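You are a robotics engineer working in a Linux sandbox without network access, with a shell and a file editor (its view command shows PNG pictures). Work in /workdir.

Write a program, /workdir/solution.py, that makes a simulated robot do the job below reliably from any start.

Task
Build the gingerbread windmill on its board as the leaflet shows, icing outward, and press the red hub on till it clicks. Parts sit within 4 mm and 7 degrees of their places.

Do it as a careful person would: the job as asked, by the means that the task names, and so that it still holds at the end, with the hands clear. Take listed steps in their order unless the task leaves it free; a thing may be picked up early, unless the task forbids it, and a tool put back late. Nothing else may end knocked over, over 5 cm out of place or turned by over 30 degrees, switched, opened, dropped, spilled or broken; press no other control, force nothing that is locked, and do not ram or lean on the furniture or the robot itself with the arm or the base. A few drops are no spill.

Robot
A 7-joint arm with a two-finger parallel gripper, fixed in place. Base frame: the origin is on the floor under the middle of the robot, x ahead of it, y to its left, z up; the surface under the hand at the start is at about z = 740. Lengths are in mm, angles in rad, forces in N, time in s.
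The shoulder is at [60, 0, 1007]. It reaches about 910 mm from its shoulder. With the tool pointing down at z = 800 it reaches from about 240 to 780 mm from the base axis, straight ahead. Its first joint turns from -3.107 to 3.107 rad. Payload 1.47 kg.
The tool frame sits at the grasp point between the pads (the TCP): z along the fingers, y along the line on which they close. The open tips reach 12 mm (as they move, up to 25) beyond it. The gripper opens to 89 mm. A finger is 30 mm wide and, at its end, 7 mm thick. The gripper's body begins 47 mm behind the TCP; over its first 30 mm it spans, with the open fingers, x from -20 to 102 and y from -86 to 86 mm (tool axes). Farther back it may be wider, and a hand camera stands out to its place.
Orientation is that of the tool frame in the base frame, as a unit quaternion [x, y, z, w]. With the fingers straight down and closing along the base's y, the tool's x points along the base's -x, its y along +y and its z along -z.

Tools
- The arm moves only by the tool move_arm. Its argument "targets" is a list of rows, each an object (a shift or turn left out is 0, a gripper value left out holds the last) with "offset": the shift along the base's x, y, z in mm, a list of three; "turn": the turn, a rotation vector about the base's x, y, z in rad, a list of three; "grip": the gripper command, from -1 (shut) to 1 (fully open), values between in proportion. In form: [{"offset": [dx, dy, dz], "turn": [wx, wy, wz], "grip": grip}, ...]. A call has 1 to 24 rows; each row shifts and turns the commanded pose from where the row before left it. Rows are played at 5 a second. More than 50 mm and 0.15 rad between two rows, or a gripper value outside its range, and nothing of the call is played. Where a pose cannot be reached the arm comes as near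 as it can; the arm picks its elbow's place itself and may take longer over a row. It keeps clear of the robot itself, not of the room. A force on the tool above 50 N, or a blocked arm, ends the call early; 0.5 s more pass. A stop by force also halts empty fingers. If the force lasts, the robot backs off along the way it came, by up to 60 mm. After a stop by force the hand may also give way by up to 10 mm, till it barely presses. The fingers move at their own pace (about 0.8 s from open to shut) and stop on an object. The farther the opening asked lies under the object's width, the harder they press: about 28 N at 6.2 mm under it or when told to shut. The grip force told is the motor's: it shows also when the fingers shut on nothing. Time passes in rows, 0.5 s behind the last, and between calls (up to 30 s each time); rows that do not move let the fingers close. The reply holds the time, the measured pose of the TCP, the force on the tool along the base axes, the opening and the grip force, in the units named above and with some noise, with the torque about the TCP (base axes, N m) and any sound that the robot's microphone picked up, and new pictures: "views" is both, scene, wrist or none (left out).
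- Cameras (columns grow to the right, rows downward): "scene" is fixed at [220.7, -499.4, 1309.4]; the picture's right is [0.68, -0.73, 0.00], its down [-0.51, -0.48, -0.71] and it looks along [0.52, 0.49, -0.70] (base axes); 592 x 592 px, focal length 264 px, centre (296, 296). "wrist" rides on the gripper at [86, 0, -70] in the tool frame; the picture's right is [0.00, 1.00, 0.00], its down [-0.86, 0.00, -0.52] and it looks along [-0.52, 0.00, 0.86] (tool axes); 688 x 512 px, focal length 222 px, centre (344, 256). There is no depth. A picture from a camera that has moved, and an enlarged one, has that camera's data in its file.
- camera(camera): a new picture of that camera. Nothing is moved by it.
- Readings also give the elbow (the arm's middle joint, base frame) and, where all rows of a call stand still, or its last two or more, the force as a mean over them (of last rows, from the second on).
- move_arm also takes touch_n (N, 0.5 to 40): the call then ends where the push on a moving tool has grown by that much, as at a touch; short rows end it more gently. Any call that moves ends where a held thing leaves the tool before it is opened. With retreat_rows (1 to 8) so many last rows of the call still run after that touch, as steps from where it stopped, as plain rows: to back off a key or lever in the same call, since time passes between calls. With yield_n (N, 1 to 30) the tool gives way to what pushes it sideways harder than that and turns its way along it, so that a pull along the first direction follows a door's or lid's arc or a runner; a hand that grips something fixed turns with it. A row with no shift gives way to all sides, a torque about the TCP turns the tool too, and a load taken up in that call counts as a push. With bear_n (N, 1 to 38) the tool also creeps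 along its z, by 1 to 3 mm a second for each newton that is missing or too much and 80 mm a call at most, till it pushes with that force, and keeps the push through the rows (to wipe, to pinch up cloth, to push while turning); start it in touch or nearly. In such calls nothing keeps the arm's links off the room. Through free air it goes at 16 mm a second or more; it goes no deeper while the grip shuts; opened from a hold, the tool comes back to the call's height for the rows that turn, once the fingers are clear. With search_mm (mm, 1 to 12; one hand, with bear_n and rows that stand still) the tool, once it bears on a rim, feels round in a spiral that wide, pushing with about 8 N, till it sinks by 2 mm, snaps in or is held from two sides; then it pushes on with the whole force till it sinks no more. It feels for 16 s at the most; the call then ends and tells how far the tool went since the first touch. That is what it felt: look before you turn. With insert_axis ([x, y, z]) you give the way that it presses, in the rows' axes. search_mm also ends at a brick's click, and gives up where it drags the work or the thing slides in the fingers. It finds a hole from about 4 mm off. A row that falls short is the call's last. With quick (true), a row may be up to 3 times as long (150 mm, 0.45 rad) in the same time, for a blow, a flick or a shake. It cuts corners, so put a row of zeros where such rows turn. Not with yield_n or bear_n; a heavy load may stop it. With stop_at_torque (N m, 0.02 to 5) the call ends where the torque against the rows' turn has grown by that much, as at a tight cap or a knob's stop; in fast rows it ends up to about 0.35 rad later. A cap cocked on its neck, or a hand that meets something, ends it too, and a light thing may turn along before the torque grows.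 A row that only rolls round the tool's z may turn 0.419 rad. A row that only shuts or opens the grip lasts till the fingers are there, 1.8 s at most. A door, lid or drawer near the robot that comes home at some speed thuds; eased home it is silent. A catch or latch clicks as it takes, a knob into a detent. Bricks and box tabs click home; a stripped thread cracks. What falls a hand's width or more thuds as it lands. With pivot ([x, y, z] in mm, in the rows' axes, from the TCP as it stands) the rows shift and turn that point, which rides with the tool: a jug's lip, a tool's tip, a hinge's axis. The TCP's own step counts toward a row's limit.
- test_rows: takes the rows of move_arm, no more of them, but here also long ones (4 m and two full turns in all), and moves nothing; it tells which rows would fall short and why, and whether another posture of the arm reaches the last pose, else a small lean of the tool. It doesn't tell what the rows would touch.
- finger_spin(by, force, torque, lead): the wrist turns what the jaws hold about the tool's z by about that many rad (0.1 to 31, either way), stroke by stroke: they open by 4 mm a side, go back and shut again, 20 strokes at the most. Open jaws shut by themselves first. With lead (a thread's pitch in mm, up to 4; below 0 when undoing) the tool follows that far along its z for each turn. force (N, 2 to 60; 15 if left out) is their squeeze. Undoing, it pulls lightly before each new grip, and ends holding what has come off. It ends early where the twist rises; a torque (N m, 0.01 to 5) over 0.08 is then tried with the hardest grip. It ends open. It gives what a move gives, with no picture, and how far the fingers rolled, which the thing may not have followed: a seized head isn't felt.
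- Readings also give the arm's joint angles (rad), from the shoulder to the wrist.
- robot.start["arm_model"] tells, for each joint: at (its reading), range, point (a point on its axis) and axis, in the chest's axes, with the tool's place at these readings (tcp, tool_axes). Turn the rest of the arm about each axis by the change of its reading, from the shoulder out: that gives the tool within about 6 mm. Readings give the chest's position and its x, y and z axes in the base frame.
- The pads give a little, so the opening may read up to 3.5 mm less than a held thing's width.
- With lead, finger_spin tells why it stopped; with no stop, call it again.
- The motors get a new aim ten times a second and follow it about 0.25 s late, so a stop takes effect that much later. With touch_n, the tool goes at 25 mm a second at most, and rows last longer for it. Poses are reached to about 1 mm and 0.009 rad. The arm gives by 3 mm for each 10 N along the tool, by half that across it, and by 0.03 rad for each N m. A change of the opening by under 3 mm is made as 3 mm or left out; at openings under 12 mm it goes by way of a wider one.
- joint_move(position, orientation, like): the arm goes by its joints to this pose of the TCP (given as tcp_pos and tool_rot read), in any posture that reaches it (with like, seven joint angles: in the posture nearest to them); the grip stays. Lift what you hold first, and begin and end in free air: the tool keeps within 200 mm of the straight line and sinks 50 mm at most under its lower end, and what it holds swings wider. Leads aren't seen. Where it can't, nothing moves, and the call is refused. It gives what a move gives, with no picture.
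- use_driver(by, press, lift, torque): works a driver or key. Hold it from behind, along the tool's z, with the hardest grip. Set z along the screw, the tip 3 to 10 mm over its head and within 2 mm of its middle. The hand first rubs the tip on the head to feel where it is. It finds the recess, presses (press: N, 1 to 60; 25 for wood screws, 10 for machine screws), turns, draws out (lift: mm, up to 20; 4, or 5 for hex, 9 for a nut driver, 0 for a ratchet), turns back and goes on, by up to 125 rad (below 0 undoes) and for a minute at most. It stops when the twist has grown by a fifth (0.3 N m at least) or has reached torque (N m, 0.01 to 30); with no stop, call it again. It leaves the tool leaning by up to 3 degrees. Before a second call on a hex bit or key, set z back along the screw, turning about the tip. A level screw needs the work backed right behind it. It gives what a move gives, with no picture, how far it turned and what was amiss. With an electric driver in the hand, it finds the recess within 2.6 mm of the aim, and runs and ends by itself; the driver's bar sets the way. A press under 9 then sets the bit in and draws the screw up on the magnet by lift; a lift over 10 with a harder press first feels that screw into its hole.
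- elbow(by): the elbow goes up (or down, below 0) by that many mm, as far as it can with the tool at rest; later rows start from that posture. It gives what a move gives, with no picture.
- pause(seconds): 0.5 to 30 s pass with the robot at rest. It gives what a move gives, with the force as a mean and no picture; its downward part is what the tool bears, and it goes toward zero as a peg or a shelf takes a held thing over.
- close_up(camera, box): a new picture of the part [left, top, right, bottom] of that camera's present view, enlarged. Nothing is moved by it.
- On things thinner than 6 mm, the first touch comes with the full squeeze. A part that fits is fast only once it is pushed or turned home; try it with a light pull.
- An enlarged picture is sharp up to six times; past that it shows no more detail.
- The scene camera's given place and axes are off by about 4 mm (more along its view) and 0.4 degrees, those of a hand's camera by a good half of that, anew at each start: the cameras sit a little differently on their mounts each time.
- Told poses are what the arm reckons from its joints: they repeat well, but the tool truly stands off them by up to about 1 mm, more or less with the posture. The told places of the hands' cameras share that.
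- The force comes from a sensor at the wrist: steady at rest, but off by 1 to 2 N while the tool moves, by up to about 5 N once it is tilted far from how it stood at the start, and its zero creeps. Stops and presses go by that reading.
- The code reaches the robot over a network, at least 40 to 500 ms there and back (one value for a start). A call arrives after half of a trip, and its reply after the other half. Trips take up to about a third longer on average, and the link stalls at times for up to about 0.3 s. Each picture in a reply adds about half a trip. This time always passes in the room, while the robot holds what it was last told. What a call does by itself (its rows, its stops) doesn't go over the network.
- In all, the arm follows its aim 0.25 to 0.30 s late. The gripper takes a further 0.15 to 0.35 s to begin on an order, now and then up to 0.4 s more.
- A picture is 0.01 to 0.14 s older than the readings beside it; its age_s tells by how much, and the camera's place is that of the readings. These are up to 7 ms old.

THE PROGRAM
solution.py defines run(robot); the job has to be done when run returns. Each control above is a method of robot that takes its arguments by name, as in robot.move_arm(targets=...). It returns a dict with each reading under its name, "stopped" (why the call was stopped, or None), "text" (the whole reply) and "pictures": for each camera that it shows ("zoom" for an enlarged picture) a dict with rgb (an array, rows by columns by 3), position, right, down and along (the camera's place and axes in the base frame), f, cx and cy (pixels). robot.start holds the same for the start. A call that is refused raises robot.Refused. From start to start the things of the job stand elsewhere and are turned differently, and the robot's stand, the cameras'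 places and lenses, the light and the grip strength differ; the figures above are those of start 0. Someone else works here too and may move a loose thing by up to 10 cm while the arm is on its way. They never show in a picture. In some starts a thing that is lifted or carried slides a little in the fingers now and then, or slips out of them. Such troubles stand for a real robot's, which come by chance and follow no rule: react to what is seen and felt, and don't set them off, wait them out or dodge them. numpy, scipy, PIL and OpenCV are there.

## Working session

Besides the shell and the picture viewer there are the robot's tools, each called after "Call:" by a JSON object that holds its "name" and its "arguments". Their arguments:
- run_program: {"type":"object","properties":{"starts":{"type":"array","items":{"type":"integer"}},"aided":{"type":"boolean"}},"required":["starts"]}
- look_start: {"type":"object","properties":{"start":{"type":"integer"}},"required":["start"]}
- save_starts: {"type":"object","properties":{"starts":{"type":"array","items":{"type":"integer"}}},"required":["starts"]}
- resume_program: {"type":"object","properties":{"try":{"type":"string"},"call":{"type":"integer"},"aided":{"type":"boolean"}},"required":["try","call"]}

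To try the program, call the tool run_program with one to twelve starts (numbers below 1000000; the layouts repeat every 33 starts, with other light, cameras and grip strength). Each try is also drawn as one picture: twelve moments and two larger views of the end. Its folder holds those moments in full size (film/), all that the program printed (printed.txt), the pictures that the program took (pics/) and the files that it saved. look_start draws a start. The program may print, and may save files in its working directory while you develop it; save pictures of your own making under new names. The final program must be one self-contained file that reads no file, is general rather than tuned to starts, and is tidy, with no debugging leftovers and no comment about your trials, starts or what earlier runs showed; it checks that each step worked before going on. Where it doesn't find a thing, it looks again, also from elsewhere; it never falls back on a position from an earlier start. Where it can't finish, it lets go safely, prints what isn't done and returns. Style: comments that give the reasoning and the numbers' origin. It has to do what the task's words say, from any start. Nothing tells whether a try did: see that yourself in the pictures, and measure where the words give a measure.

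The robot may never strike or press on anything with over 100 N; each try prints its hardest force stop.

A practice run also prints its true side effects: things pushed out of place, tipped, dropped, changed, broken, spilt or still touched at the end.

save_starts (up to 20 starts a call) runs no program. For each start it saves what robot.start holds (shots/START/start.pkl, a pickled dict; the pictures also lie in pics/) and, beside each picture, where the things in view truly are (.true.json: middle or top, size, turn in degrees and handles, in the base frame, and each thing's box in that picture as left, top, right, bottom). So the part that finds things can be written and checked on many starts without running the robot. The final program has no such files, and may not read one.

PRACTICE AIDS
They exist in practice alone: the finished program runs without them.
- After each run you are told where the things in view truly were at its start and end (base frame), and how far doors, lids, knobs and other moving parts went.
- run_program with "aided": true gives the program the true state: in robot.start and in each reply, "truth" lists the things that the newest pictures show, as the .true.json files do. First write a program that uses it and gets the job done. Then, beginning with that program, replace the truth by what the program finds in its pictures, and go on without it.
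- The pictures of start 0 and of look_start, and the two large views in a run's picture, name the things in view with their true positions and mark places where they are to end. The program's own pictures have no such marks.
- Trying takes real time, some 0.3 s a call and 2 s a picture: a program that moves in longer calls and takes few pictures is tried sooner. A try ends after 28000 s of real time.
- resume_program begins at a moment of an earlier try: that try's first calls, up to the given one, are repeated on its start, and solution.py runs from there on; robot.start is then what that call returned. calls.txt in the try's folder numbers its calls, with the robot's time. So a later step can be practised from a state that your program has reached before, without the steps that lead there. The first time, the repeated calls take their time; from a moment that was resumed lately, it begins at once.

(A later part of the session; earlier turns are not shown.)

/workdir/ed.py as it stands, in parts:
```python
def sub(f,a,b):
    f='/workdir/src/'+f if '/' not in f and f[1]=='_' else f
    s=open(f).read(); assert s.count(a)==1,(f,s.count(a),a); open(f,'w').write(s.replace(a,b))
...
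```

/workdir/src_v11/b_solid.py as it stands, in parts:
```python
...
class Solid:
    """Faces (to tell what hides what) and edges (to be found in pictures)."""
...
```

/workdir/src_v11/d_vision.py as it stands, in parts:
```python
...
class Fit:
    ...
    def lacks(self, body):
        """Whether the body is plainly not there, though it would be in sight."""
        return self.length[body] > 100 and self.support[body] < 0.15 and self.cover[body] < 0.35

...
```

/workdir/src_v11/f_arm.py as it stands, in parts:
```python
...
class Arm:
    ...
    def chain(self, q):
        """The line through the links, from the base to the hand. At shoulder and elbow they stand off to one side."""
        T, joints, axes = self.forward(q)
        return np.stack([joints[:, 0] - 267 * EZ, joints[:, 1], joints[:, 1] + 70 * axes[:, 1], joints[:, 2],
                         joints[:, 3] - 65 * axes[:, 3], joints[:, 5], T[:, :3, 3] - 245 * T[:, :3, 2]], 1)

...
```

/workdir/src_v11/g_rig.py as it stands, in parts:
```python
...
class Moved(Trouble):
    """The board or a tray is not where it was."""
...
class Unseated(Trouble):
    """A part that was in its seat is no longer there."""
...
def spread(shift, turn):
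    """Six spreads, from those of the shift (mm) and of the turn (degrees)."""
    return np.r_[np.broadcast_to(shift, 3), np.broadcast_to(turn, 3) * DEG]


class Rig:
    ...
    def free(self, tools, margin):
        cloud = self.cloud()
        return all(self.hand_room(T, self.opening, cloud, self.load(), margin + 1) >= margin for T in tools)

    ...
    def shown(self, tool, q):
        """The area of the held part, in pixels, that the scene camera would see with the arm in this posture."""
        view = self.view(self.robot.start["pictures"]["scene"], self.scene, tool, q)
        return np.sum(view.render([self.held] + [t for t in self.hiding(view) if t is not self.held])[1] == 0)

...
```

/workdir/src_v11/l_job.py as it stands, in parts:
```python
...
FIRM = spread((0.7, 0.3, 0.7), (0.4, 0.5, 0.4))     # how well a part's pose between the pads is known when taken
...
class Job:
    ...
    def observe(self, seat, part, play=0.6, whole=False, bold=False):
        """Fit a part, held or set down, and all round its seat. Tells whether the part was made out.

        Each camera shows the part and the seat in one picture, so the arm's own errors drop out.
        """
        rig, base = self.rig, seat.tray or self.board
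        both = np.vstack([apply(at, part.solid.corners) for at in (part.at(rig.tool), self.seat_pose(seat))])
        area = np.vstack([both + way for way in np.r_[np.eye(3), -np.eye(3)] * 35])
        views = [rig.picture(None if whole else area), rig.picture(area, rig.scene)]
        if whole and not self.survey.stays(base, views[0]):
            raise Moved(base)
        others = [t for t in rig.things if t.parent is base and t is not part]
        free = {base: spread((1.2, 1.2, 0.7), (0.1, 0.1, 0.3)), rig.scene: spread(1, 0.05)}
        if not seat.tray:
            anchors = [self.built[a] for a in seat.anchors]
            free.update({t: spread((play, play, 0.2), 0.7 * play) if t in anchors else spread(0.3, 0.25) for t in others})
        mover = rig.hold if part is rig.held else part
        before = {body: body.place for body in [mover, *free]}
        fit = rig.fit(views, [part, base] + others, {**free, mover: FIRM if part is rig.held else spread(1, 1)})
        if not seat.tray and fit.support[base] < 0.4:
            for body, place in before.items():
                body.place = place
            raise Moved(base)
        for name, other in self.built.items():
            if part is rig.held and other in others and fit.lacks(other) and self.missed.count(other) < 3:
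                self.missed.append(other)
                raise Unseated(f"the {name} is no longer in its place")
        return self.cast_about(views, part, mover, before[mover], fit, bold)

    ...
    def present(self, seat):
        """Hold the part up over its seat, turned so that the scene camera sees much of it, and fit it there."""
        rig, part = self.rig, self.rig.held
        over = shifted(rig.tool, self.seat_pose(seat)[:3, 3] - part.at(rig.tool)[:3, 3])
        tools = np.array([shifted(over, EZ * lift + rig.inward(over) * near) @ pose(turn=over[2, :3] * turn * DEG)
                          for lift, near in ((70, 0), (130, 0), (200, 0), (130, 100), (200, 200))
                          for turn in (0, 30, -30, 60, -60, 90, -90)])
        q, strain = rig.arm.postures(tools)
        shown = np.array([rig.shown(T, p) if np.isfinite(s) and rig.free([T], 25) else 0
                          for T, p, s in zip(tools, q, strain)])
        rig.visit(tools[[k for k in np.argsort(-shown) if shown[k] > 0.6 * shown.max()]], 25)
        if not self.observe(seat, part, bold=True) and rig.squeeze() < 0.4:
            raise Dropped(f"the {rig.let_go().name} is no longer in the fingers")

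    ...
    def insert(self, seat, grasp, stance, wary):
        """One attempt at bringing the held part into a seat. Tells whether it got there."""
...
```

```bash
cd /workdir; sed -n 1,315p src/l_job.py
```

```text
# ------------------------------------------------------------------- the job

FIRM = spread((0.7, 0.3, 0.7), (0.4, 0.5, 0.4))     # how well a part's pose between the pads is known when taken
SLID = spread((4, 0.5, 4), (0.6, 5, 0.6))           # and should it have slid between them


def cheap(options, limit):
    """Whether one of the options (cost, part, seat, plan) costs less than a limit."""
    return any(option[0] < limit for option in options)


class Job:
    def __init__(self, robot):
        self.rig = Rig(robot)
        self.survey = Survey(self.rig)
        self.built = {}         # the part in each filled seat
        self.missed = []        # parts that have gone missing from their seats
        self.slid = np.eye(4)   # how the robot itself has moved the board
        self.taken = None       # where the hold was when the part in the fingers was taken

    @property
    def board(self):
        return self.survey.board

    def seat_pose(self, seat):
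        """Where a seat is now: the parts have some play, and the seat goes with those that it lies on."""
        if not seat.anchors:
            return (seat.tray or self.board).at() @ seat.pose
        drawn = np.vstack([apply(SEATS[a].pose, contacts(seat.name, a)) for a in seat.anchors])
        real = np.vstack([apply(self.built[a].at(), contacts(seat.name, a)) for a in seat.anchors])
        turn = Rotation.align_vectors(real - real.mean(0), drawn - drawn.mean(0))[0]
        return pose(real.mean(0), turn.as_rotvec()) @ shifted(seat.pose, -drawn.mean(0))

    def way_out(self, seat):
        return self.seat_pose(seat)[:3, :3] @ seat.pose[:3, :3].T @ unit(seat.out)

    def misfit(self, seat, part):
        """How far a part is off its place, as a share of the 4 mm and 7 degrees that are allowed."""
        at, shares = inv(self.board.at()) @ part.at(), []
        for twin in twins(seat.kind):
            off = inv(seat.pose @ twin) @ at
            axis = AXES.get(seat.kind)
            angle = np.linalg.norm(turn_of(off)) if axis is None else np.arccos(min(off[axis, axis], 1))
            angle *= 0.5 if seat.kind == "hub" else 1       # it hangs askew on its pin till the click squares it
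            shares.append(max(np.linalg.norm(apply(off, part.solid.middle) - part.solid.middle) / 4, angle / (7 * DEG)))
        return min(shares)

    def rests(self, part):
        """Free places on the trays, where a part can wait to be taken in another way."""
        others = self.rig.cloud([part, self.board] + self.survey.trays)
        for tray, packing in zip(self.survey.trays, PACKING):
            for place, height in resting_places(packing, part.name):
                if clearance(part.solid, tray.at() @ place, others) > 5:
                    yield Seat("rest", part.name, place, height * EZ, [], tray)

    # Choosing what to do

    def pick_end(self, part, at=None, but=()):
        at, out = part.at() if at is None else at, 30 * EZ
        for seat in SEATS.values():     # a part that sits amiss comes out the way that it went in
            depth = np.linalg.norm(seat.out)
            if seat.kind == part.name and gap(self.board.at() @ seat.pose, at)[0] < min(depth, 55) + 15:
                out = self.way_out(seat) * (depth + STANDOFF)
        turns = twins(part.name) if part.name in (*AXES, "roof", "sail") else [np.eye(4)]
        return End(self.rig, [Berth(0, at @ turn, out) for turn in turns], [part, *but])

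    def drop_end(self, seat, part=None):
        at, out = self.seat_pose(seat), self.way_out(seat) * (np.linalg.norm(seat.out) + STANDOFF)
        offsets = [(0, twin) for twin in twins(seat.kind)] if seat.tray else releases(seat.kind)
        return End(self.rig, [Berth(cost, at @ offset, out, offset) for cost, offset in offsets], [part])

    def by_way_of_a_rest(self, part, grasps, pick, drop):
        """The first carry of two, with the cost of both. For a fallen part any rest is a gain."""
        middle, options = (pick.berths[0].pose + drop.berths[0].pose) / 2, []
        gain = 20 if part in self.survey.astray else np.inf
        for rest in sorted(self.rests(part), key=lambda r: np.linalg.norm((self.seat_pose(r) - middle)[:3, 3])
                           - 999 * r.pose[2, 2]):
            if (first := plan(grasps[:120], pick, self.drop_end(rest, part))).grasp:
                second = plan(grasps_of(part.name), self.pick_end(part, self.seat_pose(rest)), drop)
                options.append((first.cost + min(second.cost, gain), part, rest, first))
                if first.cost + second.cost < 1.5 + grasps[0].cost + len(options) or len(options) > 5:
                    break
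        return [option for option in options if np.isfinite(option[0])]

    def bare_spots(self, part):
        """Places on the bare third of the first tray, in each heading: where a part would lie flat, and where it
        may be let go at a slant to fall so. Those come first that have its top toward the robot."""
        solid, tray, at = part.solid, self.survey.trays[0], part.at()
        others = cKDTree(self.rig.cloud([part, tray, self.board]))
        axis = at[:3, 2 if part.name == "sack" else 1]
        up = axis * np.sign(axis[2]) if part.name in GROOVES else unit(EZ - axis * axis[2] + 1e-3 * EX)
        hinge, slant = unit(np.cross(up, EZ) + 1e-3 * np.cross(axis, (1, 2, 3))), np.arccos(min(up[2], 1))

        def laid(x, yaw, lean):
            place = inv(tray.at()) @ pose(turn=EZ * yaw * DEG) @ pose(turn=hinge * (slant - lean * DEG)) @ at
            points = apply(place, solid.cloud)
            y = min(-105 - points[:, 1].mean(), -60 - points[:, 1].max())
            return Seat("bare spot", part.name, shifted(place, (x - points[:, 0].mean(), y, -points[:, 2].min())), 10 * EZ, [], tray)

        def backward(yaw):
            flat = self.seat_pose(laid(0, yaw, 0))
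            along = flat[:3, :3].T @ self.rig.inward(flat)
            return -abs(along[0]) if part.name == "roof" else -along[2]

        for yaw in sorted(range(0, 360, 30), key=backward):
            row = ([laid(x, yaw, lean) for lean in (0, 20, 40, 55) if lean * DEG < slant + 0.4] for x in range(-100, 101, 20))
            room, spots = max(((min(others.query(apply(self.seat_pose(spot), solid.cloud[::4]))[0].min() for spot in spots), spots)
                               for spots in row), key=lambda option: option[0])
            if room > 6:
                yield spots

    def by_way_of_a_bare_spot(self, part, grasps, pick, drop):
        """A carry that lays a part down anew, so that from there it can be taken to a rest or to its seat."""
        options = []
        for spots in self.bare_spots(part):
            for spot in spots:
                if (way := plan(grasps[:48], pick, self.drop_end(spot, part))).grasp:
                    again = self.pick_end(part, self.seat_pose(spots[0]))
                    serving = again.serving(all_grasps_of(part.name))
                    if plan(serving[:120], again, drop).grasp or any(
                            plan(serving[:120], again, self.drop_end(rest, part)).grasp for rest in self.rests(part)):
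                        return [(way.cost + 40, part, spot, way)]
                    options.append((way.cost + 60, part, spot, way))
                    break
            if len(options) > 5:
                break
        return options

    def by_clearing(self, part):
        """A carry that takes a neighbour which is in the hand's way to a rest farther off."""
        body = cKDTree(apply(part.at(), part.solid.cloud))

        def distance(thing, at=None):
            return body.query(apply(thing.at() if at is None else at, thing.solid.cloud[::5]))[0].min()

        near = sorted((other for kind in SOLIDS for other in self.loose(kind) if other is not part), key=distance)
        for count, other in enumerate(near[:3]):
            if distance(other) < 100 and self.pick_end(part, but=near[:count + 1]).serving(all_grasps_of(part.name)):
                pick = self.pick_end(other)
                grasps = pick.serving(all_grasps_of(other.name))[:120]
                for rest in sorted(self.rests(other), key=lambda r: -r.pose[2, 2]):
                    if distance(other, self.seat_pose(rest)) > 110 and (way := plan(grasps, pick, self.drop_end(rest, other))).grasp:
                        return [(way.cost + 50, other, rest, way)]
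                break
        return []

    def by_shoving(self, part):
        """A push along the table after which the fingers have room round a flat biscuit. It has no seat."""
        at, edges = part.at(), [grasp for grasp in all_grasps_of(part.name) if grasp.shut]
        others = cKDTree(self.rig.cloud([part], at[:3, 3], 300))
        core, body = apply(at, face_points(part.solid)), apply(at, part.solid.cloud)
        tight = min(others.query(core)[0].min(), HALF) - 1
        for length, angle in itertools.product((20, 40, 65), (0, 180, 90, 270, 45, 135, 225, 315)):
            way = level(heading(at[:3, 0]) + angle * DEG)
            if all(others.query(core + way * s, distance_upper_bound=5)[0].min() > tight for s in range(3, length + 3, 3)):
                end = End(self.rig, [Berth(0, at, way * (length + 3))], [part])
                tools = [tool for tool in shoves(part.solid, at[:3, :3].T @ way, at[2, 1])
                         if self.rig.hand_room(at @ tool.pose, 0, body) > 1]
                if (push := plan(tools, end, end)).grasp and self.pick_end(part, shifted(at, way * length)).serving(edges):
                    return [(push.cost + 70, part, None, push)]
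        return []

    def by_leaning(self, part, seat, drop):
        """A groove lets a biscuit lean by 5 degrees, so jaws that open wider can tip one toward the robot as they shut."""
        at, leans = part.at(), [pose(turn=EX * side * 4 * DEG) for side in (1, -1)]
        pick = End(self.rig, [Berth(0, at @ lean, 30 * (at @ lean)[:3, 2], lean) for lean in leans], [part])
        grasps = pick.serving([grasp.but(gape=grasp.width + 24) for grasp in grasps_of(part.name)])
        direct = plan(grasps, pick, drop)
        return [(direct.cost, part, seat, direct)] if direct.grasp or not grasps else self.by_way_of_a_rest(part, grasps, pick, drop)

    def detours(self, part, seat, pick, drop):
        """Ways for a part that cannot be brought to its seat by a usual grasp."""
        kind, astray = part.name, part in self.survey.astray
        options = self.by_leaning(part, seat, drop) if kind in GROOVES and not astray else []
        if cheap(options, 5):
            return options
        grasps = pick.serving(hub_end_grasps([0], (9, 10)) if kind == "hub" and not astray else all_grasps_of(kind))
        options += self.by_way_of_a_rest(part, grasps, pick, drop) if grasps else []
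        if kind != "hub" and (direct := plan(grasps[:120], pick, drop)).grasp:
            options.append((direct.cost + 0.5, part, seat, direct))
        if grasps and not cheap(options, 2 * HOPELESS):
            options += self.by_way_of_a_bare_spot(part, grasps, pick, drop)
        return options or self.by_clearing(part) or (self.by_shoving(part) if kind in GROOVES and astray else [])

    def loose(self, kind):
        return [part for part in self.survey.parts if part.name == kind and part not in self.built.values()]

    def choose(self, seats):
        """The farther seat comes first, since the hand leans in from the robot's side; with it the part that
        leaves an easy second one. A part that lies amiss on the board goes before all, to its nearest seat."""
        seats = sorted(seats, key=lambda seat: -gap(self.seat_pose(seat), pose(self.rig.arm.shoulder))[0])
        kind = seats[0].kind
        parts = self.loose(kind)
        if amiss := [part for part in parts if part.parent is self.board][:1]:
            parts, seats = amiss, [min(seats, key=lambda seat: gap(self.seat_pose(seat), amiss[0].at())[0])]
        picks, drops = [self.pick_end(part) for part in parts], [self.drop_end(seat, *amiss) for seat in seats]
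        options = []
        for k, part in enumerate(parts):
            if kind == "hub" and abs(part.at()[2, 3] - TRAY_TOP - RESTING["hub"][0]) < 2:
                continue        # the posts of its cradle leave only its two ends to the fingers
            first = plan(grasps_of(kind), picks[k], drops[0])
            second = plan(grasps_of(kind), picks[1 - k], drops[1]).cost if len(parts) == len(seats) == 2 else 0
            options.append((first.cost + min(second, 50), part, seats[0], first))
        if not any(first.cost < 5 for *_, first in options):
            if plan(grasps_of(kind), drops[0], drops[0]).cost > 2 * HOPELESS:
                raise OutOfReach(seats[0])
            options = [(first.cost, part, seat, first) for _, part, seat, first in options]
            options += [option for part, pick in zip(parts, picks) for option in self.detours(part, seats[0], pick, drops[0])]
        best = min(options, key=lambda o: o[0], default=(np.inf,))
        if not np.isfinite(best[0]):
            raise Trouble(f"the arm has no way to bring the {seats[0].name} to its place")
        return best[1:]

    # Taking a part

    def aim_at(self, part):
        """Fit a part, and all else on its tray, from just above the grasp. Tells whether it was there."""
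        rig, base = self.rig, part.parent
        middle = apply(part.at(), part.solid.middle)
        view = rig.picture(apply(part.at(), part.solid.corners) + 50 * np.sign(apply(part.at(), part.solid.corners) - middle))
        if part in self.survey.astray:
            upward = np.abs(part.at()[2, :3])
            fit = rig.fit([view], [part], {part: spread(3 - 2.3 * upward, 0.5 + 3 * upward)})
        else:
            fit = rig.fit([view], self.survey.riders(base),
                          {base: spread((2, 2, 1), (0.1, 0.1, 0.4)), part: spread((0.7, 0.4, 0.2), (0.2, 0.1, 0.4))})
        return fit.shows(part) and not (part.name == "hub" and self.survey.turn_hole(part, [view]))

    def reach_round(self, grasp, goal):
        """Bring the open jaws round the part. Fingers that land beside their slots try again to either side."""
        rig = self.rig
        for aside in (0, 0.9, -0.9, 1.8, -1.8) if grasp.gape < grasp.width + 3 else (0,):
            there = goal @ pose(EY * aside)
            rig.glide((there @ pose(-EZ * (grasp.depth + 3)), 6))
            rig.glide((there @ pose(-EZ * 3), min(3, grasp.depth / 5)), (there, 1.5), touch_n=3.5)
            if gap(rig.tool, there)[0] < 2.5:
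                return True
        return False

    def close_on(self, grasp, least):
        """Shut the jaws, and tell whether they hold something.

        Jaws that come from afar strike soft things too hard, so a gentle grip comes in the smallest steps
        that they make, of just over 3 mm. It is tightened till it presses with the least force asked for.
        """
        rig = self.rig
        if not grasp.shut:
            # The full grip (28 N) would dent a biscuit by up to 2 mm; 4.5 mm under its thickness gives half of that.
            rig.jaws(2.5 if grasp.width == 2 * HALF else 0)
            return grasp.width - 3.5 < rig.opening < grasp.width + 1.5
        for opening in np.arange(grasp.shut + 3.2, rig.opening - 3, 3.2)[::-1]:
            rig.jaws(opening)
        for shut in grasp.shut - np.array([0, 0.5, 1.0]):
            rig.jaws(shut)
            if rig.squeeze() > least:
                return True
            rig.jaws(shut + 3.2)
        return False

    def take(self, part, grasp, stance):
        rig, berth = self.rig, stance.berth

        def look():
            if part.parent and not self.survey.stays(part.parent, rig.picture()):
                raise Moved(part.parent)

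        part.place = part.place @ inv(part.at()) @ berth.pose @ inv(berth.offset)
        rig.jaws(grasp.gape)
        rig.travel(backed(berth.pose @ grasp.pose, grasp), stance.q, look)
        if not self.aim_at(part):
            raise Trouble(f"the {part.name} is not as it was seen")
        goal = part.at() @ berth.offset @ grasp.pose
        if not self.reach_round(grasp, goal):
            self.back_off(grasp)
            raise Trouble(f"the fingers met something on their way to the {part.name}")
        if not self.close_on(grasp, 0.5 if part.name == "sack" else 3.5):
            self.back_off(grasp)
            raise Trouble(f"the jaws have missed the {part.name}")
        if grasp.width == 2 * HALF:     # the pictures show even a slight dent, and would take it for distance
            part.solid = SOLIDS[part.name].thinned(min(rig.opening / grasp.width, 0.97))
        # The pads centre and square the part; what is left of the miss lies in their plane.
        miss = twist(inv(rig.tool) @ goal) * (1, 0, 1, 0, 1, 0)
        rig.hold.place = pose(EZ * (reach_of_tips(grasp.width) - 8))
        part.place, part.parent = inv(rig.hold.place) @ pose(miss[:3], miss[3:]) @ inv(grasp.pose), rig.hold
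        rig.held, rig.held_opening, self.taken = part, rig.opening, rig.hold.place
        if not rig.glide((shifted(rig.tool, berth.out), 4), touch_n=8):
            rig.glide((goal, 4), touch_n=3)
            self.back_off(grasp)
            raise Trouble(f"the {part.name} does not come out")

    def shove(self, part, grasp, stance):
        """Push a flat part with the shut jaws; it slides at well under 1 N."""
        rig, start = self.rig, part.at()
        rig.jaws(0)
        rig.travel(backed(start @ grasp.pose, grasp), stance.q)
        if not self.aim_at(part):
            raise Trouble(f"the {part.name} is not as it was seen")
        goal = part.at() @ grasp.pose
        if self.reach_round(grasp, goal):
            rig.glide((shifted(goal, stance.berth.out), 3), touch_n=3)
            part.place, part.parent = shifted(part.at(), (rig.tool - goal)[:3, 3] - 3 * unit(stance.berth.out)), None
            rig.glide((shifted(rig.tool, -2 * unit(stance.berth.out)), 2))
        rig.note(goal)
        self.back_off(grasp)

    def back_off(self, grasp):
        """Let go of what is held, and draw the fingers back from round it."""
        if self.rig.held:
            self.rig.let_go()
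        self.rig.jaws(grasp.gape)
        self.rig.glide((backed(self.rig.tool, grasp), 5))

    # Setting it down
```

```bash
cd /workdir; sed -n 408,670p src/l_job.py; cat src/m_run.py; grep -n "def solid" -A22 src/f_arm.py; grep -n "def lacks" -B2 -A10 src/d_vision.py; grep -n "def shows" -A12 src/*.py
```

```text
    def insert(self, seat, grasp, stance, wary):
        """One attempt at bringing the held part into a seat. Tells whether it got there."""
        rig, part = self.rig, self.rig.held

        def check(whole=False):
            seen = self.observe(seat, part, whole=whole)
            slid = np.linalg.norm(apply(part.at(grasp.pose), part.solid.corners) - part.solid.corners, axis=1).max()
            if slid > 5 or (wary and not seen):
                raise Slid(f"the {part.name} may have slid in the fingers")

        rig.travel(shifted(stance.berth.pose, stance.berth.out) @ grasp.pose, stance.q, lambda: check(whole=True))
        check()
        goal, way = self.seat_pose(seat) @ stance.berth.offset, self.way_out(seat)
        depth = np.linalg.norm(seat.out)
        before = shifted(goal, way * (depth + 6)) @ inv(part.at(np.eye(4)))
        rig.glide((before, 3))
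        if self.advance(goal, way, depth + 2) < 2:
            return True
        rig.glide((shifted(before, way * (STANDOFF - 6)), 3))
        return False

    def reconsider(self, seats, grasp):
        """The first of the seats that the part can go into the way it is held now, with that grasp and a stance."""
        part = self.rig.held
        body = apply(part.at(np.eye(4)), part.solid.cloud)
        top = body[np.abs(body[:, 0]) < 20, 2].min(initial=0)
        grasp = grasp.but(pose=inv(part.at(np.eye(4))), depth=reach_of_tips(grasp.width) - top)
        for seat in seats:
            drop = self.drop_end(seat, part)
            drop.reach([grasp])
            if drop.stance(grasp).cost < HOPELESS:
                return seat, grasp, drop.stance(grasp)
        raise Trouble(f"the {part.name} sits too badly in the fingers to be set down")

    def put(self, seat, grasp, stance):
        """Set the held part into a seat; if it will not go in, into a rest, to be taken anew."""
        part = self.rig.held
        for attempt in range(8):
            try:
                if attempt:
                    self.present(seat)
                    seat, grasp, stance = self.reconsider([seat] * (attempt != 4) + [*self.rests(part)], grasp)
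                if self.insert(seat, grasp, stance, wary=attempt == 0):
                    break
            except Trouble as trouble:
                if not self.rig.held:
                    raise
                print(f"Trying again: {trouble}")
                if isinstance(trouble, Moved):
                    self.survey.follow(trouble.base)
                if isinstance(trouble, NoWay):
                    self.rig.note(stance.berth.pose @ grasp.pose, trouble)
                if isinstance(trouble, Unseated):
                    seat = next(self.rests(part), seat)
        else:
            raise Trouble(f"the {part.name} does not go into any place")
        self.back_off(grasp)
        base = seat.tray or self.board
        part.place, part.parent = inv(base.at()) @ self.seat_pose(seat), base
        if seat.name != "bare spot":
            self.survey.astray.discard(part)
        if not self.observe(seat, part) or not (seat.tray or self.misfit(seat, part) < 1):
            raise Trouble(f"the {part.name} is not seen where it was set down")

    def press_hub(self):
        """The house stands loose and tips at some 2 N, so the jaws pinch hub and front gable together instead.

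        The tips stop 1 mm above the axle, where the front finger still has 5 mm of the hub's face.
        """
        rig = self.rig
        axle, hub, gable = (self.built[name] for name in ("axle", "hub", "front gable"))
        seat = SEATS["hub"]._replace(anchors=["axle", "sail"] + GABLES)

        def astride(height, side):
            front, back = apply(hub.at(), -16 * EY), apply(gable.at(), (0, HALF, RIDGE))
            ends = apply(inv(axle.at()), [front, back])[:, 1]
            across = np.cross(axle.at()[:3, 1], EZ) * side
            return frame(apply(axle.at(), EY * ends.mean()) + EZ * (height + reach_of_tips(54)), across, -EZ)

        for _ in range(4):
            rig.jaws(56 + PLAY)
            if not rig.visit([astride(45, side) for side in (1, -1)], margin=3):
                raise Trouble("the arm cannot get over the hub")
            side = min((1, -1), key=lambda s: gap(rig.tool, astride(45, s))[1])
            try:
                self.observe(seat, hub)
                rig.glide((astride(36, side), 4))
                if rig.glide((astride(6, side), 3), touch_n=3):
                    rig.jaws(0)
                rig.jaws(56 + PLAY)
                rig.glide((astride(45, side), 5))
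                self.observe(seat, hub, play=1.2)
            except Moved:
                self.survey.follow(self.board)
            if self.clicked():
                return
        raise Trouble("the hub has not clicked")

    def clicked(self):
        return any("snap" in sound or "click" in sound for sound in self.rig.sounds)

    # Moving the board

    def better_place(self, seat):
        """A place for the board that brings a seat in reach; at 45 mm and 15 degrees it is not yet out of place."""
        rig, board, options = self.rig, self.board, []
        now, home, others = board.place, board.place @ inv(self.slid), rig.cloud(self.survey.riders(board))
        for way, turn in itertools.product(np.arange(8) * np.pi / 4, (0, 15, -15)):
            board.place = shifted(home, 45 * level(heading(rig.inward(home)) + way)) @ pose(turn=EZ * turn * DEG)
            if all(clearance(board.solid, between(now, board.place, share), others) > 2 for share in (0.4, 0.7, 1)):
                drop = self.drop_end(seat)
                cost = plan(grasps_of(seat.kind), drop, drop).cost
                options.append((cost + 0.03 * abs(turn) - np.cos(way), board.place))
        board.place = now
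        cost, place = min(options, key=lambda o: o[0], default=(np.inf, None))
        if not np.isfinite(cost):
            raise Trouble(f"the arm cannot get at the place of the {seat.name}")
        return place

    def slide_board(self, seat):
        """Pinch the empty rails of a fence, 16.3 mm across and 7 mm high, and slide the board by them."""
        rig, board = self.rig, self.board
        step, end = inv(board.place) @ self.better_place(seat), End(rig, [Berth(0, board.place, 0 * EZ)], [board])
        way = plan([grasp for name in FENCES if name not in self.built for grasp in shallow_grasps(
            shifted(SEATS[name].pose, 7.3 * EZ), 16.3, 16.3 + PLAY, (0, 15, -15, 30, -30), 0)], end, end)
        if not way.grasp:
            raise Trouble("the fingers find no hold on the board")
        rig.jaws(way.grasp.gape)
        rig.travel(backed(board.place @ way.grasp.pose, way.grasp), way.pick.q)
        if self.survey.stays(board, rig.picture()) and self.reach_round(way.grasp, board.place @ way.grasp.pose):
            rig.jaws(0)
            start = rig.tool
            rig.glide((board.place @ step @ inv(board.place) @ start, 2), touch_n=25)
            step = inv(board.place) @ rig.tool @ inv(start) @ board.place
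            step = pose(step[:3, 3] * (1, 1, 0), turn_of(step) * EZ)
            board.place, self.slid = board.place @ step, self.slid @ step
        self.back_off(way.grasp)
        self.survey.follow(board)

    # The whole job

    def find_again(self, part, guesses):
        """Look for a part near the first of the poses that it may have, and see what it has done to the others."""
        self.survey.check_neighbours(part, self.survey.locate(part, apply(guesses[0], part.solid.middle), guesses))
        self.built = {name: part for name, part in self.built.items()
                      if part not in self.survey.astray or self.misfit(SEATS[name], part) < 1}

    def carry(self, seats):
        """Bring one part toward one of the seats. Whatever goes wrong, the part is found again and its pose known."""
        rig = self.rig
        try:
            part, seat, way = self.choose(seats)
        except OutOfReach as trouble:
            return self.slide_board(*trouble.args)
        rested = part.at()
        try:
            if seat:
                self.take(part, way.grasp, way.pick)
                self.put(seat, way.grasp, way.drop)
            else:
                self.shove(part, way.grasp, way.pick)
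                self.find_again(part, [part.at(), rested])
        except Trouble as trouble:
            if rig.held:
                raise
            print(f"Trying again: {trouble}")
            guesses = [part.at(), rested] + ([self.seat_pose(seat)] if seat else [])
            if isinstance(trouble, Dropped):
                self.back_off(way.grasp)
                foot = apply(part.at(), part.solid.cloud)[:, 2].min()
                part.place = shifted(part.at(), EZ * min(BOARD_TOP - foot, 0))      # till it is found, it fell straight down
            else:
                rig.note(way.pick.berth.pose @ way.grasp.pose, trouble)
            if isinstance(trouble, Moved):
                self.survey.follow(trouble.base)
                guesses.insert(0, part.at())
            if not isinstance(trouble, NoWay):
                self.find_again(part, guesses)
        for seat in seats:
            if self.misfit(seat, part) < 1:
                self.built[seat.name] = part

    def gather_sacks(self, count):
        """The sacks stand or lie anywhere and were seen from afar at best, so each gets a close look."""
        while len(self.loose("sack")) < count:
            self.survey.add(Body("sack", SOLIDS["sack"], pose(self.board.at()[:3, 3] - 100 * EZ)))
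        for sack in self.loose("sack"):
            self.survey.locate(sack, sack.at()[:3, 3], look_alikes("sack", sack.at()))

    def build(self):
        """Always work on the first step of the leaflet that is not done."""
        tries = collections.Counter()
        while step := next((step for step in STEPS if any(seat.name not in self.built for seat in step)), None):
            if "hub" in self.built and not self.clicked():
                self.press_hub()
            seats, kind = [seat for seat in step if seat.name not in self.built], step[0].kind
            tries[kind] += 1
            if tries[kind] > 6 + 4 * len(step):
                raise Trouble(f"the {seats[0].name} does not stay in its place")
            if kind == "sack" and tries[kind] == 1:
                self.gather_sacks(len(seats))
            missed = len(self.missed)
            self.carry(seats)
            stuck = tries[kind] > len(step) + 1 and tries[kind] % 2 and any(seat.name not in self.built for seat in seats)
            if stuck or self.missed[missed:]:
                self.inspect()      # what the part goes onto may be out of place

    def inspect(self):
        """A last look from all sides. Tells which parts are off their places, and frees those that can be set anew."""
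        rig, board, amiss = self.rig, self.board, []
        views = self.survey.look_round(board.at()[:3, 3], 170)
        if not self.survey.stays(board, views[0]):
            self.survey.follow(board)
            views = self.survey.look_round(board.at()[:3, 3], 170)
        rig.fit(views, self.survey.riders(board), {board: spread((2, 2, 1), (0.1, 0.1, 0.5)), rig.scene: spread(1, 0.05)})
        for name, part in reversed(list(self.built.items())):
            fit = rig.fit(views, [part], {part: spread(1, 1)})
            gone = fit.length[part] > 100 and fit.support[part] < 0.3 and fit.cover[part] < 0.5
            if (gone or self.misfit(SEATS[name], part) > 1) and not self.bears(name):
                self.survey.locate(part, apply(part.at(), part.solid.middle), [part.at()])
                gone = False
                if self.misfit(SEATS[name], part) > 1:
                    del self.built[name]
            amiss += [name] * bool(gone or self.misfit(SEATS[name], part) > 1)
        return amiss

    def bears(self, name):
        """Whether the part in a seat is held fast, or holds another."""
        return any(name in SEATS[other].anchors for other in self.built) or (name in ("sail", "hub") and self.clicked())

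    def unload(self):
        """Lower what is still held onto a tray till it touches, and let go."""
        rig, part = self.rig, self.rig.held
        middle = apply(part.at(rig.tool), part.solid.middle)
        rig.visit([shifted(rig.tool, apply(tray.at(), (x, -105, height)) - middle)
                   for height in (150, 220) for tray in self.survey.trays for x in (0, -100, 100)])
        rig.glide((shifted(rig.tool, -400 * EZ), 5), touch_n=2)
        rig.let_go()
        rig.jaws(rig.opening + 2 * PLAY)
        return part

    def work(self):
        """Build and inspect, and mend what is amiss. Tells which parts were last seen off their places."""
        for _ in range(4):
            try:
                self.build()
            except Trouble as trouble:
                print(f"Looking everything over: {trouble}")
                self.rig.failed.clear()
                if self.rig.held:
                    part = self.unload()
                    self.find_again(part, [part.at()])
            amiss = self.inspect()
            if len(self.built) == len(SEATS) and self.clicked():
                break
        return amiss

    def withdraw(self):
        """Let go safely, and take the hand up out of the way."""
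        rig = self.rig
        if rig.held:
            self.unload()
        rig.follow(rig.perches(rig.tool, rig.q, rig.cloud()[::3])[1:4])


def run(robot):
    job, amiss = Job(robot), []
    try:
        job.survey.begin()
        amiss = job.work()
    except Exception as trouble:        # whatever it is, the hand has to let go and get clear
        print(f"Giving up: {trouble}")
    try:
        job.withdraw()
    except (Trouble, robot.Refused) as trouble:
        print(f"The hand could not be taken clear: {trouble}")
    undone = [f"{name} not in its place" for name in SEATS if name in amiss or name not in job.built]
    undone += [] if job.clicked() else ["hub not clicked on"]
    print("Not done: " + ", ".join(undone) if undone else "The windmill is built, and the hub has clicked.")
108:    def solid(self, q):
109-        solid, line = Solid(), self.chain(q[None])[0]
110-        for a, b in zip(line, line[1:]):
111-            end = np.linalg.norm(b - a) + 45
112-            solid.lathe([(0, -45), (self.RADIUS, -45), (self.RADIUS, end), (0, end)], frame(a, (1, 2, 3), b - a), "hand", 8)
113-        return solid.done()
114-
115-    def follow(self, goals, q, rounds=30):
116-        """Postures near q that reach the goals, and which of them do (damped least squares)."""
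117-        q, busy = np.clip(q, self.low, self.high), np.arange(len(q))
118-        for _ in range(rounds):
119-            T, points, axes = self.forward(q[busy])
120-            turn = Rotation.from_matrix(goals[busy, :3, :3] @ T[:, :3, :3].transpose(0, 2, 1)).as_rotvec()
121-            error = np.c_[(goals[busy, :3, 3] - T[:, :3, 3]) / 300, turn]
122-            size = np.linalg.norm(error, axis=1)
123-            J = np.concatenate([np.cross(axes, T[:, None, :3, 3] - points) / 300, axes], 2)
124-            pull = (J @ error[..., None])[..., 0]
125-            J[((q[busy] <= self.low) & (pull < 0)) | ((q[busy] >= self.high) & (pull > 0))] = 0
126-            damping = np.eye(6) * (1e-4 + 0.05 * size ** 2)[:, None, None]
127-            step = (J @ np.linalg.solve(J.transpose(0, 2, 1) @ J + damping, error[..., None]))[..., 0]
128-            step *= np.minimum(1, 0.5 / (np.abs(step).max(1) + 1e-9))[:, None]
129-            q[busy] = np.clip(q[busy] + step, self.low, self.high)
130-            busy = busy[size > 1e-3]
235-        return self.support[body] > 0.45 and self.cover[body] > (0.25 if body.solid.decor.any() else 0.5)
236-
237:    def lacks(self, body):
238-        """Whether the body is plainly not there, though it would be in sight."""
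239-        return self.length[body] > 100 and self.support[body] < 0.15 and self.cover[body] < 0.35
240-
241-    def look(self, wide):
242-        self.probes, right, area = [], 0, 0
243-        for view in self.views:
244-            near, owner, stuffs = view.render(self.seen + [b for b in self.hiding(view) if b not in self.seen])
245-            shown = (owner >= 0) & (owner < len(self.seen))
246-            right = right + np.bincount(owner[shown], likeness(view.rgb[shown], stuffs[shown]), len(self.seen))
247-            area = area + np.bincount(owner[shown], minlength=len(self.seen))
src/d_vision.py:233:    def shows(self, body):
src/d_vision.py-234-        """Whether the body is there. Piping, blurred, takes the right colour from up to 70 % of an iced face."""
src/d_vision.py-235-        return self.support[body] > 0.45 and self.cover[body] > (0.25 if body.solid.decor.any() else 0.5)
src/d_vision.py-236-
src/d_vision.py-237-    def lacks(self, body):
src/d_vision.py-238-        """Whether the body is plainly not there, though it would be in sight."""
src/d_vision.py-239-        return self.length[body] > 100 and self.support[body] < 0.15 and self.cover[body] < 0.35
src/d_vision.py-240-
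src/d_vision.py-241-    def look(self, wide):
src/d_vision.py-242-        self.probes, right, area = [], 0, 0
src/d_vision.py-243-        for view in self.views:
src/d_vision.py-244-            near, owner, stuffs = view.render(self.seen + [b for b in self.hiding(view) if b not in self.seen])
src/d_vision.py-245-            shown = (owner >= 0) & (owner < len(self.seen))
```

```bash
cd /workdir; sed -n 1,107p src/f_arm.py; sed -n 131,174p src/f_arm.py; grep -n "arm.solid\|RADIUS" src/*.py; grep -n "def visit" -A22 src/g_rig.py
```

```text
# ------------------------------------------------------------- hand and arm

def reach_of_tips(opening):
    """How far the tips stand beyond the TCP: the fingers swing outward and back as they open."""
    return float(np.interp(opening, (20, 45, 70, 89), (25, 23.5, 18, 12)))


@functools.lru_cache(maxsize=None)
def hand_boxes(opening):
    """The hand as boxes (pose in the tool frame, half sizes): four for the tips, six links, then the body."""
    def box(x, y, z):
        low, high = np.sort([x, y, z], 1).T
        return pose((low + high) / 2), (high - low) / 2

    def link(a, b, half_width):
        a, b = np.r_[0, a], np.r_[0, b]
        return frame((a + b) / 2, EX, b - a), np.array([half_width, 7, np.linalg.norm(b - a) / 2 + 5])

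    inner, tip = opening / 2, reach_of_tips(opening)
    boxes = [box((-15, 15), (side * inner, side * (inner + 7)), (tip - 38, tip)) for side in (1, -1)]
    boxes += [box((-8, 8), (side * inner, side * (inner + 13.5)), (tip - 40, tip - 8)) for side in (1, -1)]
    for side in (1, -1):
        knuckle = (side * (inner + 11), tip - 45)
        boxes += [link(knuckle, (side * (inner + 40), tip - 68), 8), link(knuckle, (side * 14, -58), 14),
                  link((side * (inner + 40), tip - 68), (side * 40, -78), 8)]
    boxes += [box((-21, 27), (-51, 51), (-85, -47)), box((-25, 30), (-50, 50), (-120, -85)),
              box((-39, 39), (-26, 26), (-215, -100)), box((-28, 28), (-42, 42), (-215, -100)),
              box((-58, -20), (-16, 16), (-120, -78)), box((30, 80), (-10, 10), (-130, -90)),
              box((68, 108), (-24, 24), (-105, -61))]
    return np.array([T for T, _ in boxes]), np.array([half for _, half in boxes])


@functools.lru_cache(maxsize=None)
def hand_solid(opening, whole):
    """The hand as it hides things; its own camera sees no more than the fingers and the body's front."""
    solid = Solid()
    for T, half in list(zip(*hand_boxes(opening)))[:None if whole else 11]:
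        solid.box(*np.c_[-half, half], "hand", T)
    return solid.done()


def box_distance(places, halves, points):
    """The least distance from any of the points to any of the boxes; below 0 inside."""
    if len(points) == 0:
        return np.inf
    back = places[:, :3, :3].transpose(0, 2, 1)
    beyond = np.abs(back @ points.T - back @ places[:, :3, 3:]) - halves[..., None]
    deepest = beyond.max(1).min()
    return float(deepest if deepest < 0 else np.sqrt(np.sum(np.maximum(beyond, 0) ** 2, 1).min()))


def lowest(tools, places, halves):
    """The height of the lowest corner of some boxes that ride on a tool, or on each of many tools."""
    rows = np.einsum("...j,...kji->...ki", tools[..., 2, :], places)
    return np.min(rows[..., 3] - np.sum(np.abs(rows[..., :3]) * halves, -1), -1)


def clearance(solid, place, points):
    """The same for the box round a solid."""
    return box_distance((place @ pose(solid.middle))[None], (solid.high - solid.low)[None] / 2, points)


class Arm:
    """The arm's kinematics, for many postures at once."""

    MARGIN = 0.12       # rad that are kept from the joints' limits
    STRETCH = 0.50      # the least bend of the elbow joint; the arm is fully stretched at about 0.39
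    SWING = 1.2         # with the elbow farther round than this, the arm folds against the robot's body
    LEAN_BACK = -0.95   # the elbow stays over the robot's own stand: no camera shows what is behind that
    MAST = (-105, 180)  # where the scene camera's upright mast stands on the robot's stand
    RADIUS = 60         # of the links

    def __init__(self, start):
        model, chest = start["arm_model"], frame(start["chest position"], *np.array(start["chest axes"])[[0, 2]])
        self.at = np.array(model["at"])
        self.low, self.high = (np.array(model["range"]) + (self.MARGIN, -self.MARGIN)).T
        self.low[[1, 3]] = self.LEAN_BACK, self.STRETCH
        self.points, self.axes = apply(chest, model["point"]), unit(model["axis"]) @ chest[:3, :3].T
        self.tool = chest @ frame(model["tcp"], *np.array(model["tool_axes"])[[0, 2]])
        self.cross = np.cross(np.eye(3), self.axes[:, None])
        self.shoulder = self.points[0]

    def forward(self, q):
        """The tool's pose, and a point and the direction of each joint's axis."""
        angle = (q - self.at)[..., None, None]
        turns = np.eye(3) + np.sin(angle) * self.cross + (1 - np.cos(angle)) * (self.cross @ self.cross)
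        T = np.tile(np.eye(4), (len(q), 1, 1))
        points, axes = np.empty((2, len(q), 7, 3))
        for k, point in enumerate(self.points):
            R = T[:, :3, :3]
            points[:, k], axes[:, k] = R @ point + T[:, :3, 3], R @ self.axes[k]
            T[:, :3, :3] = R @ turns[:, k]
            T[:, :3, 3] = points[:, k] - T[:, :3, :3] @ point
        return T @ self.tool, points, axes

    def chain(self, q):
        """The line through the links, from the base to the hand. At shoulder and elbow they stand off to one side."""
        T, joints, axes = self.forward(q)
        return np.stack([joints[:, 0] - 267 * EZ, joints[:, 1], joints[:, 1] + 70 * axes[:, 1], joints[:, 2],
                         joints[:, 3] - 65 * axes[:, 3], joints[:, 5], T[:, :3, 3] - 245 * T[:, :3, 2]], 1)

    def off_mast(self, q):
        """How far that line is from the mast. The robot itself keeps 90 mm, by ways that cannot be foreseen."""
        chain = self.chain(q)[..., :2]
        return np.linalg.norm(np.linspace(chain[:, :-1], chain[:, 1:], 5) - self.MAST, axis=-1).min((0, 2))

            if len(busy) == 0:
                break
        return q, ~np.isin(np.arange(len(q)), busy)

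    def dodge(self, goals, q, keep=110):
        """The same, with the elbow swung aside where it would come too near the mast."""
        plain, reached = self.follow(goals, q)
        q = plain.copy()
        for swing in (0.2, -0.2, 0.4, -0.4, 0.6, -0.6):
            close = np.flatnonzero(reached & (self.off_mast(q) < keep))
            if len(close):
                other, fine = self.follow(goals[close], plain[close] + swing * np.array([1, 0, -1, 0, -0.5, 0, 0]))
                fine &= self.off_mast(other) > keep
                q[close[fine]] = other[fine]
        return q, reached & (self.off_mast(q) > keep)

    @staticmethod
    def drawn_in(q):
        """A posture with the same bearing and roll in which the hand hangs high, 450 mm from the shoulder."""
        return np.array([q[0] + 0.5 * q[2], -0.15, 0, 1.65, 0, 1.55, q[6]])

    def strain(self, q):
        """How awkward postures are: elbow off to the side or near the mast, arm stretched, joints near their limits."""
        near_limit = np.maximum(0.45 - np.minimum(q - self.low, self.high - q), 0)
        straight_wrist = np.maximum(0.5 - np.abs(q[:, 5] + 0.2), 0)
        return (0.5 * q[:, 2] ** 2 + 0.1 * q[:, 4] ** 2 + np.sum(near_limit ** 2 * (5, 4, 5, 10, 5, 5, 10), 1)
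                + 3 * straight_wrist ** 2 + (np.maximum(135 - self.off_mast(q), 0) / 25) ** 2)

    def postures(self, goals):
        """The easiest posture for each goal, out of several beginnings, and its strain (inf: out of reach)."""
        best, strain = np.zeros((len(goals), 7)), np.full(len(goals), np.inf)
        wrist = goals[:, :3, 3] - 250 * goals[:, :3, 2] - self.shoulder
        bearing = np.arctan2(wrist[:, 1], wrist[:, 0])
        roll = (bearing - np.arctan2(goals[:, 1, 0], goals[:, 0, 0]) + np.pi) % (2 * np.pi) - np.pi
        for swing, other_way in ((0, 0), (0, 1), (0.7, 0), (-0.7, 0)):
            q = np.tile([0, 0.2, swing, 1.4, 0, 1.2, 0], (len(goals), 1))
            q[:, 0], q[:, 6] = bearing - 0.5 * swing, roll - other_way * 2 * np.pi * np.sign(roll)
            todo = np.flatnonzero((strain > 0.4) & (np.linalg.norm(wrist, axis=1) < 760))
            if len(todo):
                q, reached = self.dodge(goals[todo], q[todo])
                own = self.strain(q)
                better = reached & (np.abs(q[:, 2]) < self.SWING) & (own < strain[todo])
                best[todo[better]], strain[todo[better]] = q[better], own[better]
        return best, strain
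src/f_arm.py:72:    RADIUS = 60         # of the links
src/f_arm.py:112:            solid.lathe([(0, -45), (self.RADIUS, -45), (self.RADIUS, end), (0, end)], frame(a, (1, 2, 3), b - a), "hand", 8)
src/g_rig.py:124:        return min(own, nearest, outer[:, 2].min() - TABLE) - self.arm.RADIUS
src/g_rig.py:301:            robot.append(Body("arm", self.arm.solid(q), np.eye(4)))
255:    def visit(self, tools, margin=30):
256-        """Go to the best of some free poses; earlier ones are preferred. Tells whether there was one."""
257-        tools = np.reshape(tools, (-1, 4, 4))
258-        q, strain = self.arm.postures(tools)
259-        cost = strain + 0.03 * np.arange(len(q)) + 0.05 * np.abs(q - self.q).max(1)
260-        free = (k for k in np.argsort(cost)[:np.isfinite(cost).sum()]
261-                if self.free([tools[k]], margin) and self.arm_room(q[[k]], self.cloud()) > 30)
262-        for k in itertools.islice(free, 3):
263-            with contextlib.suppress(NoWay):
264-                self.travel(tools[k], q[k])
265-                return True
266-        return False
267-
268-    # Seeing
269-
270-    def aimed(self, point, turn, slope, distance, bank=0):
271-        """The tool's pose that has the camera look at a point.
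272-
273-        The line of sight runs `turn` degrees off the way from the shoulder and `slope` degrees off straight
274-        down (at -31 the fingers hang plumb); then it is banked sideways.
275-        """
276-        ahead = level(heading(point - self.arm.shoulder) + turn * DEG)
277-        sight = ahead * np.sin(slope * DEG) - EZ * np.cos(slope * DEG)
```

```bash
cd /workdir; cp -r src src_v11b; cat > /tmp/p1.py <<'EOF'
import sys; sys.path.insert(0,'/workdir')
from ed import *
sub('l_job.py','''        fit = rig.fit(views, [part, base] + others, {**free, mover: FIRM if part is rig.held else spread(1, 1)})
        if not seat.tray and fit.support[base] < 0.4:
            for body, place in before.items():
                body.place = place
            raise Moved(base)
        for name, other in self.built.items():
            if part is rig.held and other in others and fit.lacks(other) and self.missed.count(other) < 3:
                self.missed.append(other)
                raise Unseated(f"the {name} is no longer in its place")
''','''        loose = {mover: FIRM if part is rig.held else spread(1, 1)}
        fit = rig.fit(views, [part, base] + others, {**free, **loose})
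        if not seat.tray and fit.support[base] < 0.4:
            for body, place in before.items():
                body.place = place
            if fit.length[base] > 600:      # with less contour in sight, the arm hides too much of the board to tell
                raise Moved(base)
            fit = rig.fit(views, [part], loose)
        elif part is rig.held:
            for name in seat.anchors + ["sail"] * (seat.name == "hub"):
                other = self.built.get(name)
                if other in others and fit.lacks(other) and self.missed.count(other) < 2:
                    self.missed.append(other)
                    raise Unseated(f"the {name} is no longer in its place")
''')
sub('d_vision.py','self.length[body] > 100 and self.support[body] < 0.15','self.length[body] > 150 and self.support[body] < 0.15')
sub('f_arm.py','''    def solid(self, q):
        solid, line = Solid(), self.chain(q[None])[0]
''','''    def solid(self, q):
        """The arm as it hides things, with 15 mm to spare, since its shape is known only roughly."""
        solid, line, radius = Solid(), self.chain(q[None])[0], self.RADIUS + 15
''')
sub('f_arm.py','[(0, -45), (self.RADIUS, -45), (self.RADIUS, end), (0, end)]','[(0, -45), (radius, -45), (radius, end), (0, end)]')
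sub('l_job.py','''        shown = np.array([rig.shown(T, p) if np.isfinite(s) and rig.free([T], 25) else 0
''','''        shown = np.array([rig.shown(T, p) if np.isfinite(s) and p[3] < rig.arm.FOLD and rig.free([T], 25) else 0
''')
sub('f_arm.py','''    SWING = 1.2 ''','''    FOLD = 2.35         # bent farther than this, it brings the hand close to the upper arm
    SWING = 1.2 ''')
EOF
python3 /tmp/p1.py; grep -n "anchors" src/k_seats.py | head -20; sed -n 1,85p src/k_seats.py; sed -n 290,313p src/g_rig.py
```

```text
4:# pose: of the part on the board (or on a tray); out: the shift that frees it; anchors: the parts that it goes onto.
5:Seat = collections.namedtuple("Seat", "name kind pose out anchors tray", defaults=[None])
8:def pair_of(kind, make, out, anchors=()):
10:    return [Seat(f"{side} {kind}", kind, make(sign), out, [a.replace("*", side) for a in anchors])

# ------------------------------------------------------- what the leaflet shows

# pose: of the part on the board (or on a tray); out: the shift that frees it; anchors: the parts that it goes onto.
Seat = collections.namedtuple("Seat", "name kind pose out anchors tray", defaults=[None])


def pair_of(kind, make, out, anchors=()):
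    """The seats of a left and a right part; `make` gives the pose for the side's sign along the board's x."""
    return [Seat(f"{side} {kind}", kind, make(sign), out, [a.replace("*", side) for a in anchors])
            for side, sign in (("left", -1), ("right", 1))]


def roof_pose(sign):
    """A roof lies on the gables' 45 degree slopes, with its eave in their notches at (56.2, 98.2)."""
    return frame((sign * 56.2, 30, 98.2), sign * EY, (-sign, 0, 1)) @ pose(-HALF * EY)


WALLS, GABLES, FENCES = ["left wall", "right wall"], ["front gable", "back gable"], ["left fence", "right fence"]
STEPS = [
    pair_of("wall", lambda s: pose((34 * s, 30, 0), EZ * s * np.pi / 2), 7 * EZ),
    [Seat("front gable", "gable", pose((0, -6, 0)), 100 * EZ, WALLS),
     Seat("back gable", "gable", pose((0, 66, 0), EZ * np.pi), 100 * EZ, WALLS)],
    [Seat("axle", "axle", pose((0, -9.5, RIDGE)), -86 * EY, GABLES)],
    [Seat("sail", "sail", pose((0, -10.2 - COLLAR - HALF, RIDGE)), -(PIN - COLLAR) * EY, ["axle"])],
    [Seat("hub", "hub", pose((0, -10.5 - STUB, RIDGE)), -(PIN - STUB) * EY, ["axle"])],
    pair_of("roof", roof_pose, 8 * EZ, GABLES),
    [Seat("stick", "stick", pose((0, 30, 158.3)), 6 * EZ, GABLES)],
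    pair_of("fork", lambda s: pose((108 * s, 45, 0)), 7 * EZ),
    pair_of("point", lambda s: pose((108 * s, 45, 0), EZ * np.pi / 2), 72 * EZ, ["* fork"]),
    pair_of("fence", lambda s: pose((103 * s, -75, 0)), 7 * EZ),
    pair_of("sack", lambda s: pose((30 * s, -82, 0)), 5 * EZ)]
SEATS = {seat.name: seat for step in STEPS for seat in step}


def resting_places(packing, kind):
    """Poses in which a tray can take a part, and how high the part has to be lifted out of each."""
    if kind == "sack":      # two lanes between the grooves are bare on either tray
        return [(pose((x, y, 0)), 3) for x in (-110, 0, 110) for y in (0, 85)]
    places, solid = [(rack_pose(packing, kind), 14)] if kind in ("axle", "stick") and kind in packing else [], SOLIDS[kind]
    for groove, way in itertools.product(sorted(set(packing) & set(GROOVES)), (0, np.pi)):
        spot, (half, height) = pose((*packing[groove], 0), EZ * way), GROOVES[groove]
        if kind == "hub" or (kind == "stick" and half > 40 and not way):    # they lie on the edges of the two rails
            above = height + np.sqrt(solid.high[0] ** 2 - SLOT ** 2)
            places.append((spot @ pose(EZ * above, EZ * np.pi / 2) @ pose(-solid.middle), 3))
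        elif kind in GROOVES and GROOVES[kind][0] < half + 8:
            places.append((spot @ pose(EZ * RESTING.get(kind, (0,))[0]), height))
            for side in (1, -1) if kind in ("wall", "roof") else ():        # these can also stand on an end
                places.append((spot @ pose(EZ * solid.high[0], EY * side * np.pi / 2) @ pose(-EZ * solid.middle[2]), height))
    return places


def twins(kind):
    """Turns after which a part looks the same (some of them, where it is round)."""
    flips = [np.eye(4), pose(turn=EZ * np.pi)]
    quarters = [pose(turn=EY * k * np.pi / 2) for k in range(4)]
    rolls = [pose(turn=EY * a * DEG) for a in (0, 20, -20, 40, -40)]
    return dict(fork=flips, point=flips, fence=flips, axle=quarters, hub=rolls, roof=[np.eye(4), pose(74 * EZ, EY * np.pi)],
                sail=[a @ b for a in quarters for b in flips], stick=[a @ b for a in rolls[:3] for b in flips],
                sack=[pose(turn=EZ * a * DEG) for a in range(0, 360, 30)]).get(kind, flips[:1])


def righted(kind, place, toward):
    """Of the poses in which a part looks the same, that with its z axis most upward, or else toward the robot."""
    turns = [pose(turn=EY * a * DEG) for a in range(0, 360, 5)] if AXES.get(kind) == 1 else twins(kind)
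    return max((place @ turn for turn in turns), key=lambda T: T[:3, 2] @ (EZ + 0.2 * toward))


def releases(kind):
    """Where, seen from its seat, a part may be let go, and what that costs."""
    if kind == "roof":
        # A finger is under the roof, so it is set into the notches steeper and falls the last bit.
        return [(0.6 * (a / 20) ** 2, pose((0, HALF, 2 * HALF * np.sin(a * DEG)), EX * a * DEG) @ pose(-HALF * EY))
                for a in (4, 10, 15, 20, 25, 30, 36)]
    lifts = (0, 2, 4) if kind in ("stick", "point") else (0,)
    return [(0.08 * lift, pose(EZ * lift) @ twin) for lift in lifts for twin in twins(kind)]


@functools.lru_cache(maxsize=None)
def contacts(name, anchor):
    """The points of an anchor, in its own frame, that a seated part touches or nearly so."""
    seat, other = SEATS[name], SEATS[anchor]
    part = apply(inv(other.pose) @ seat.pose, SOLIDS[seat.kind].cloud)
    points = SOLIDS[other.kind].cloud
    return points[np.argsort(cKDTree(part).query(points)[0])[:40]]
            middle = np.clip((pixels.min(0) + pixels.max(0)) / 2, half, size - half)
        if points is None or half[0] > 0.45 * size[0]:
            picture = self.robot.camera(camera=camera.name)["pictures"][camera.name]
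        else:
            box = np.r_[middle - half, middle + half].tolist()
            picture = self.robot.close_up(camera=camera.name, box=box)["pictures"]["zoom"]
        return self.view(picture, camera, self.tool, self.q)

    def view(self, picture, camera, tool, q):
        robot = [Body("hand", hand_solid(round(self.opening), camera is self.scene), np.eye(4), HAND)]
        if camera is self.scene:
            robot.append(Body("arm", self.arm.solid(q), np.eye(4)))
        return View(picture, camera, tool, robot)

    def shown(self, tool, q):
        """The area of the held part, in pixels, that the scene camera would see with the arm in this posture."""
        view = self.view(self.robot.start["pictures"]["scene"], self.scene, tool, q)
        return np.sum(view.render([self.held] + [t for t in self.hiding(view) if t is not self.held])[1] == 0)

    def hiding(self, view):
        return self.things + view.robot

    def fit(self, views, seen, free, **options):
        return Fit(views, seen, free, self.hiding, **options)
```

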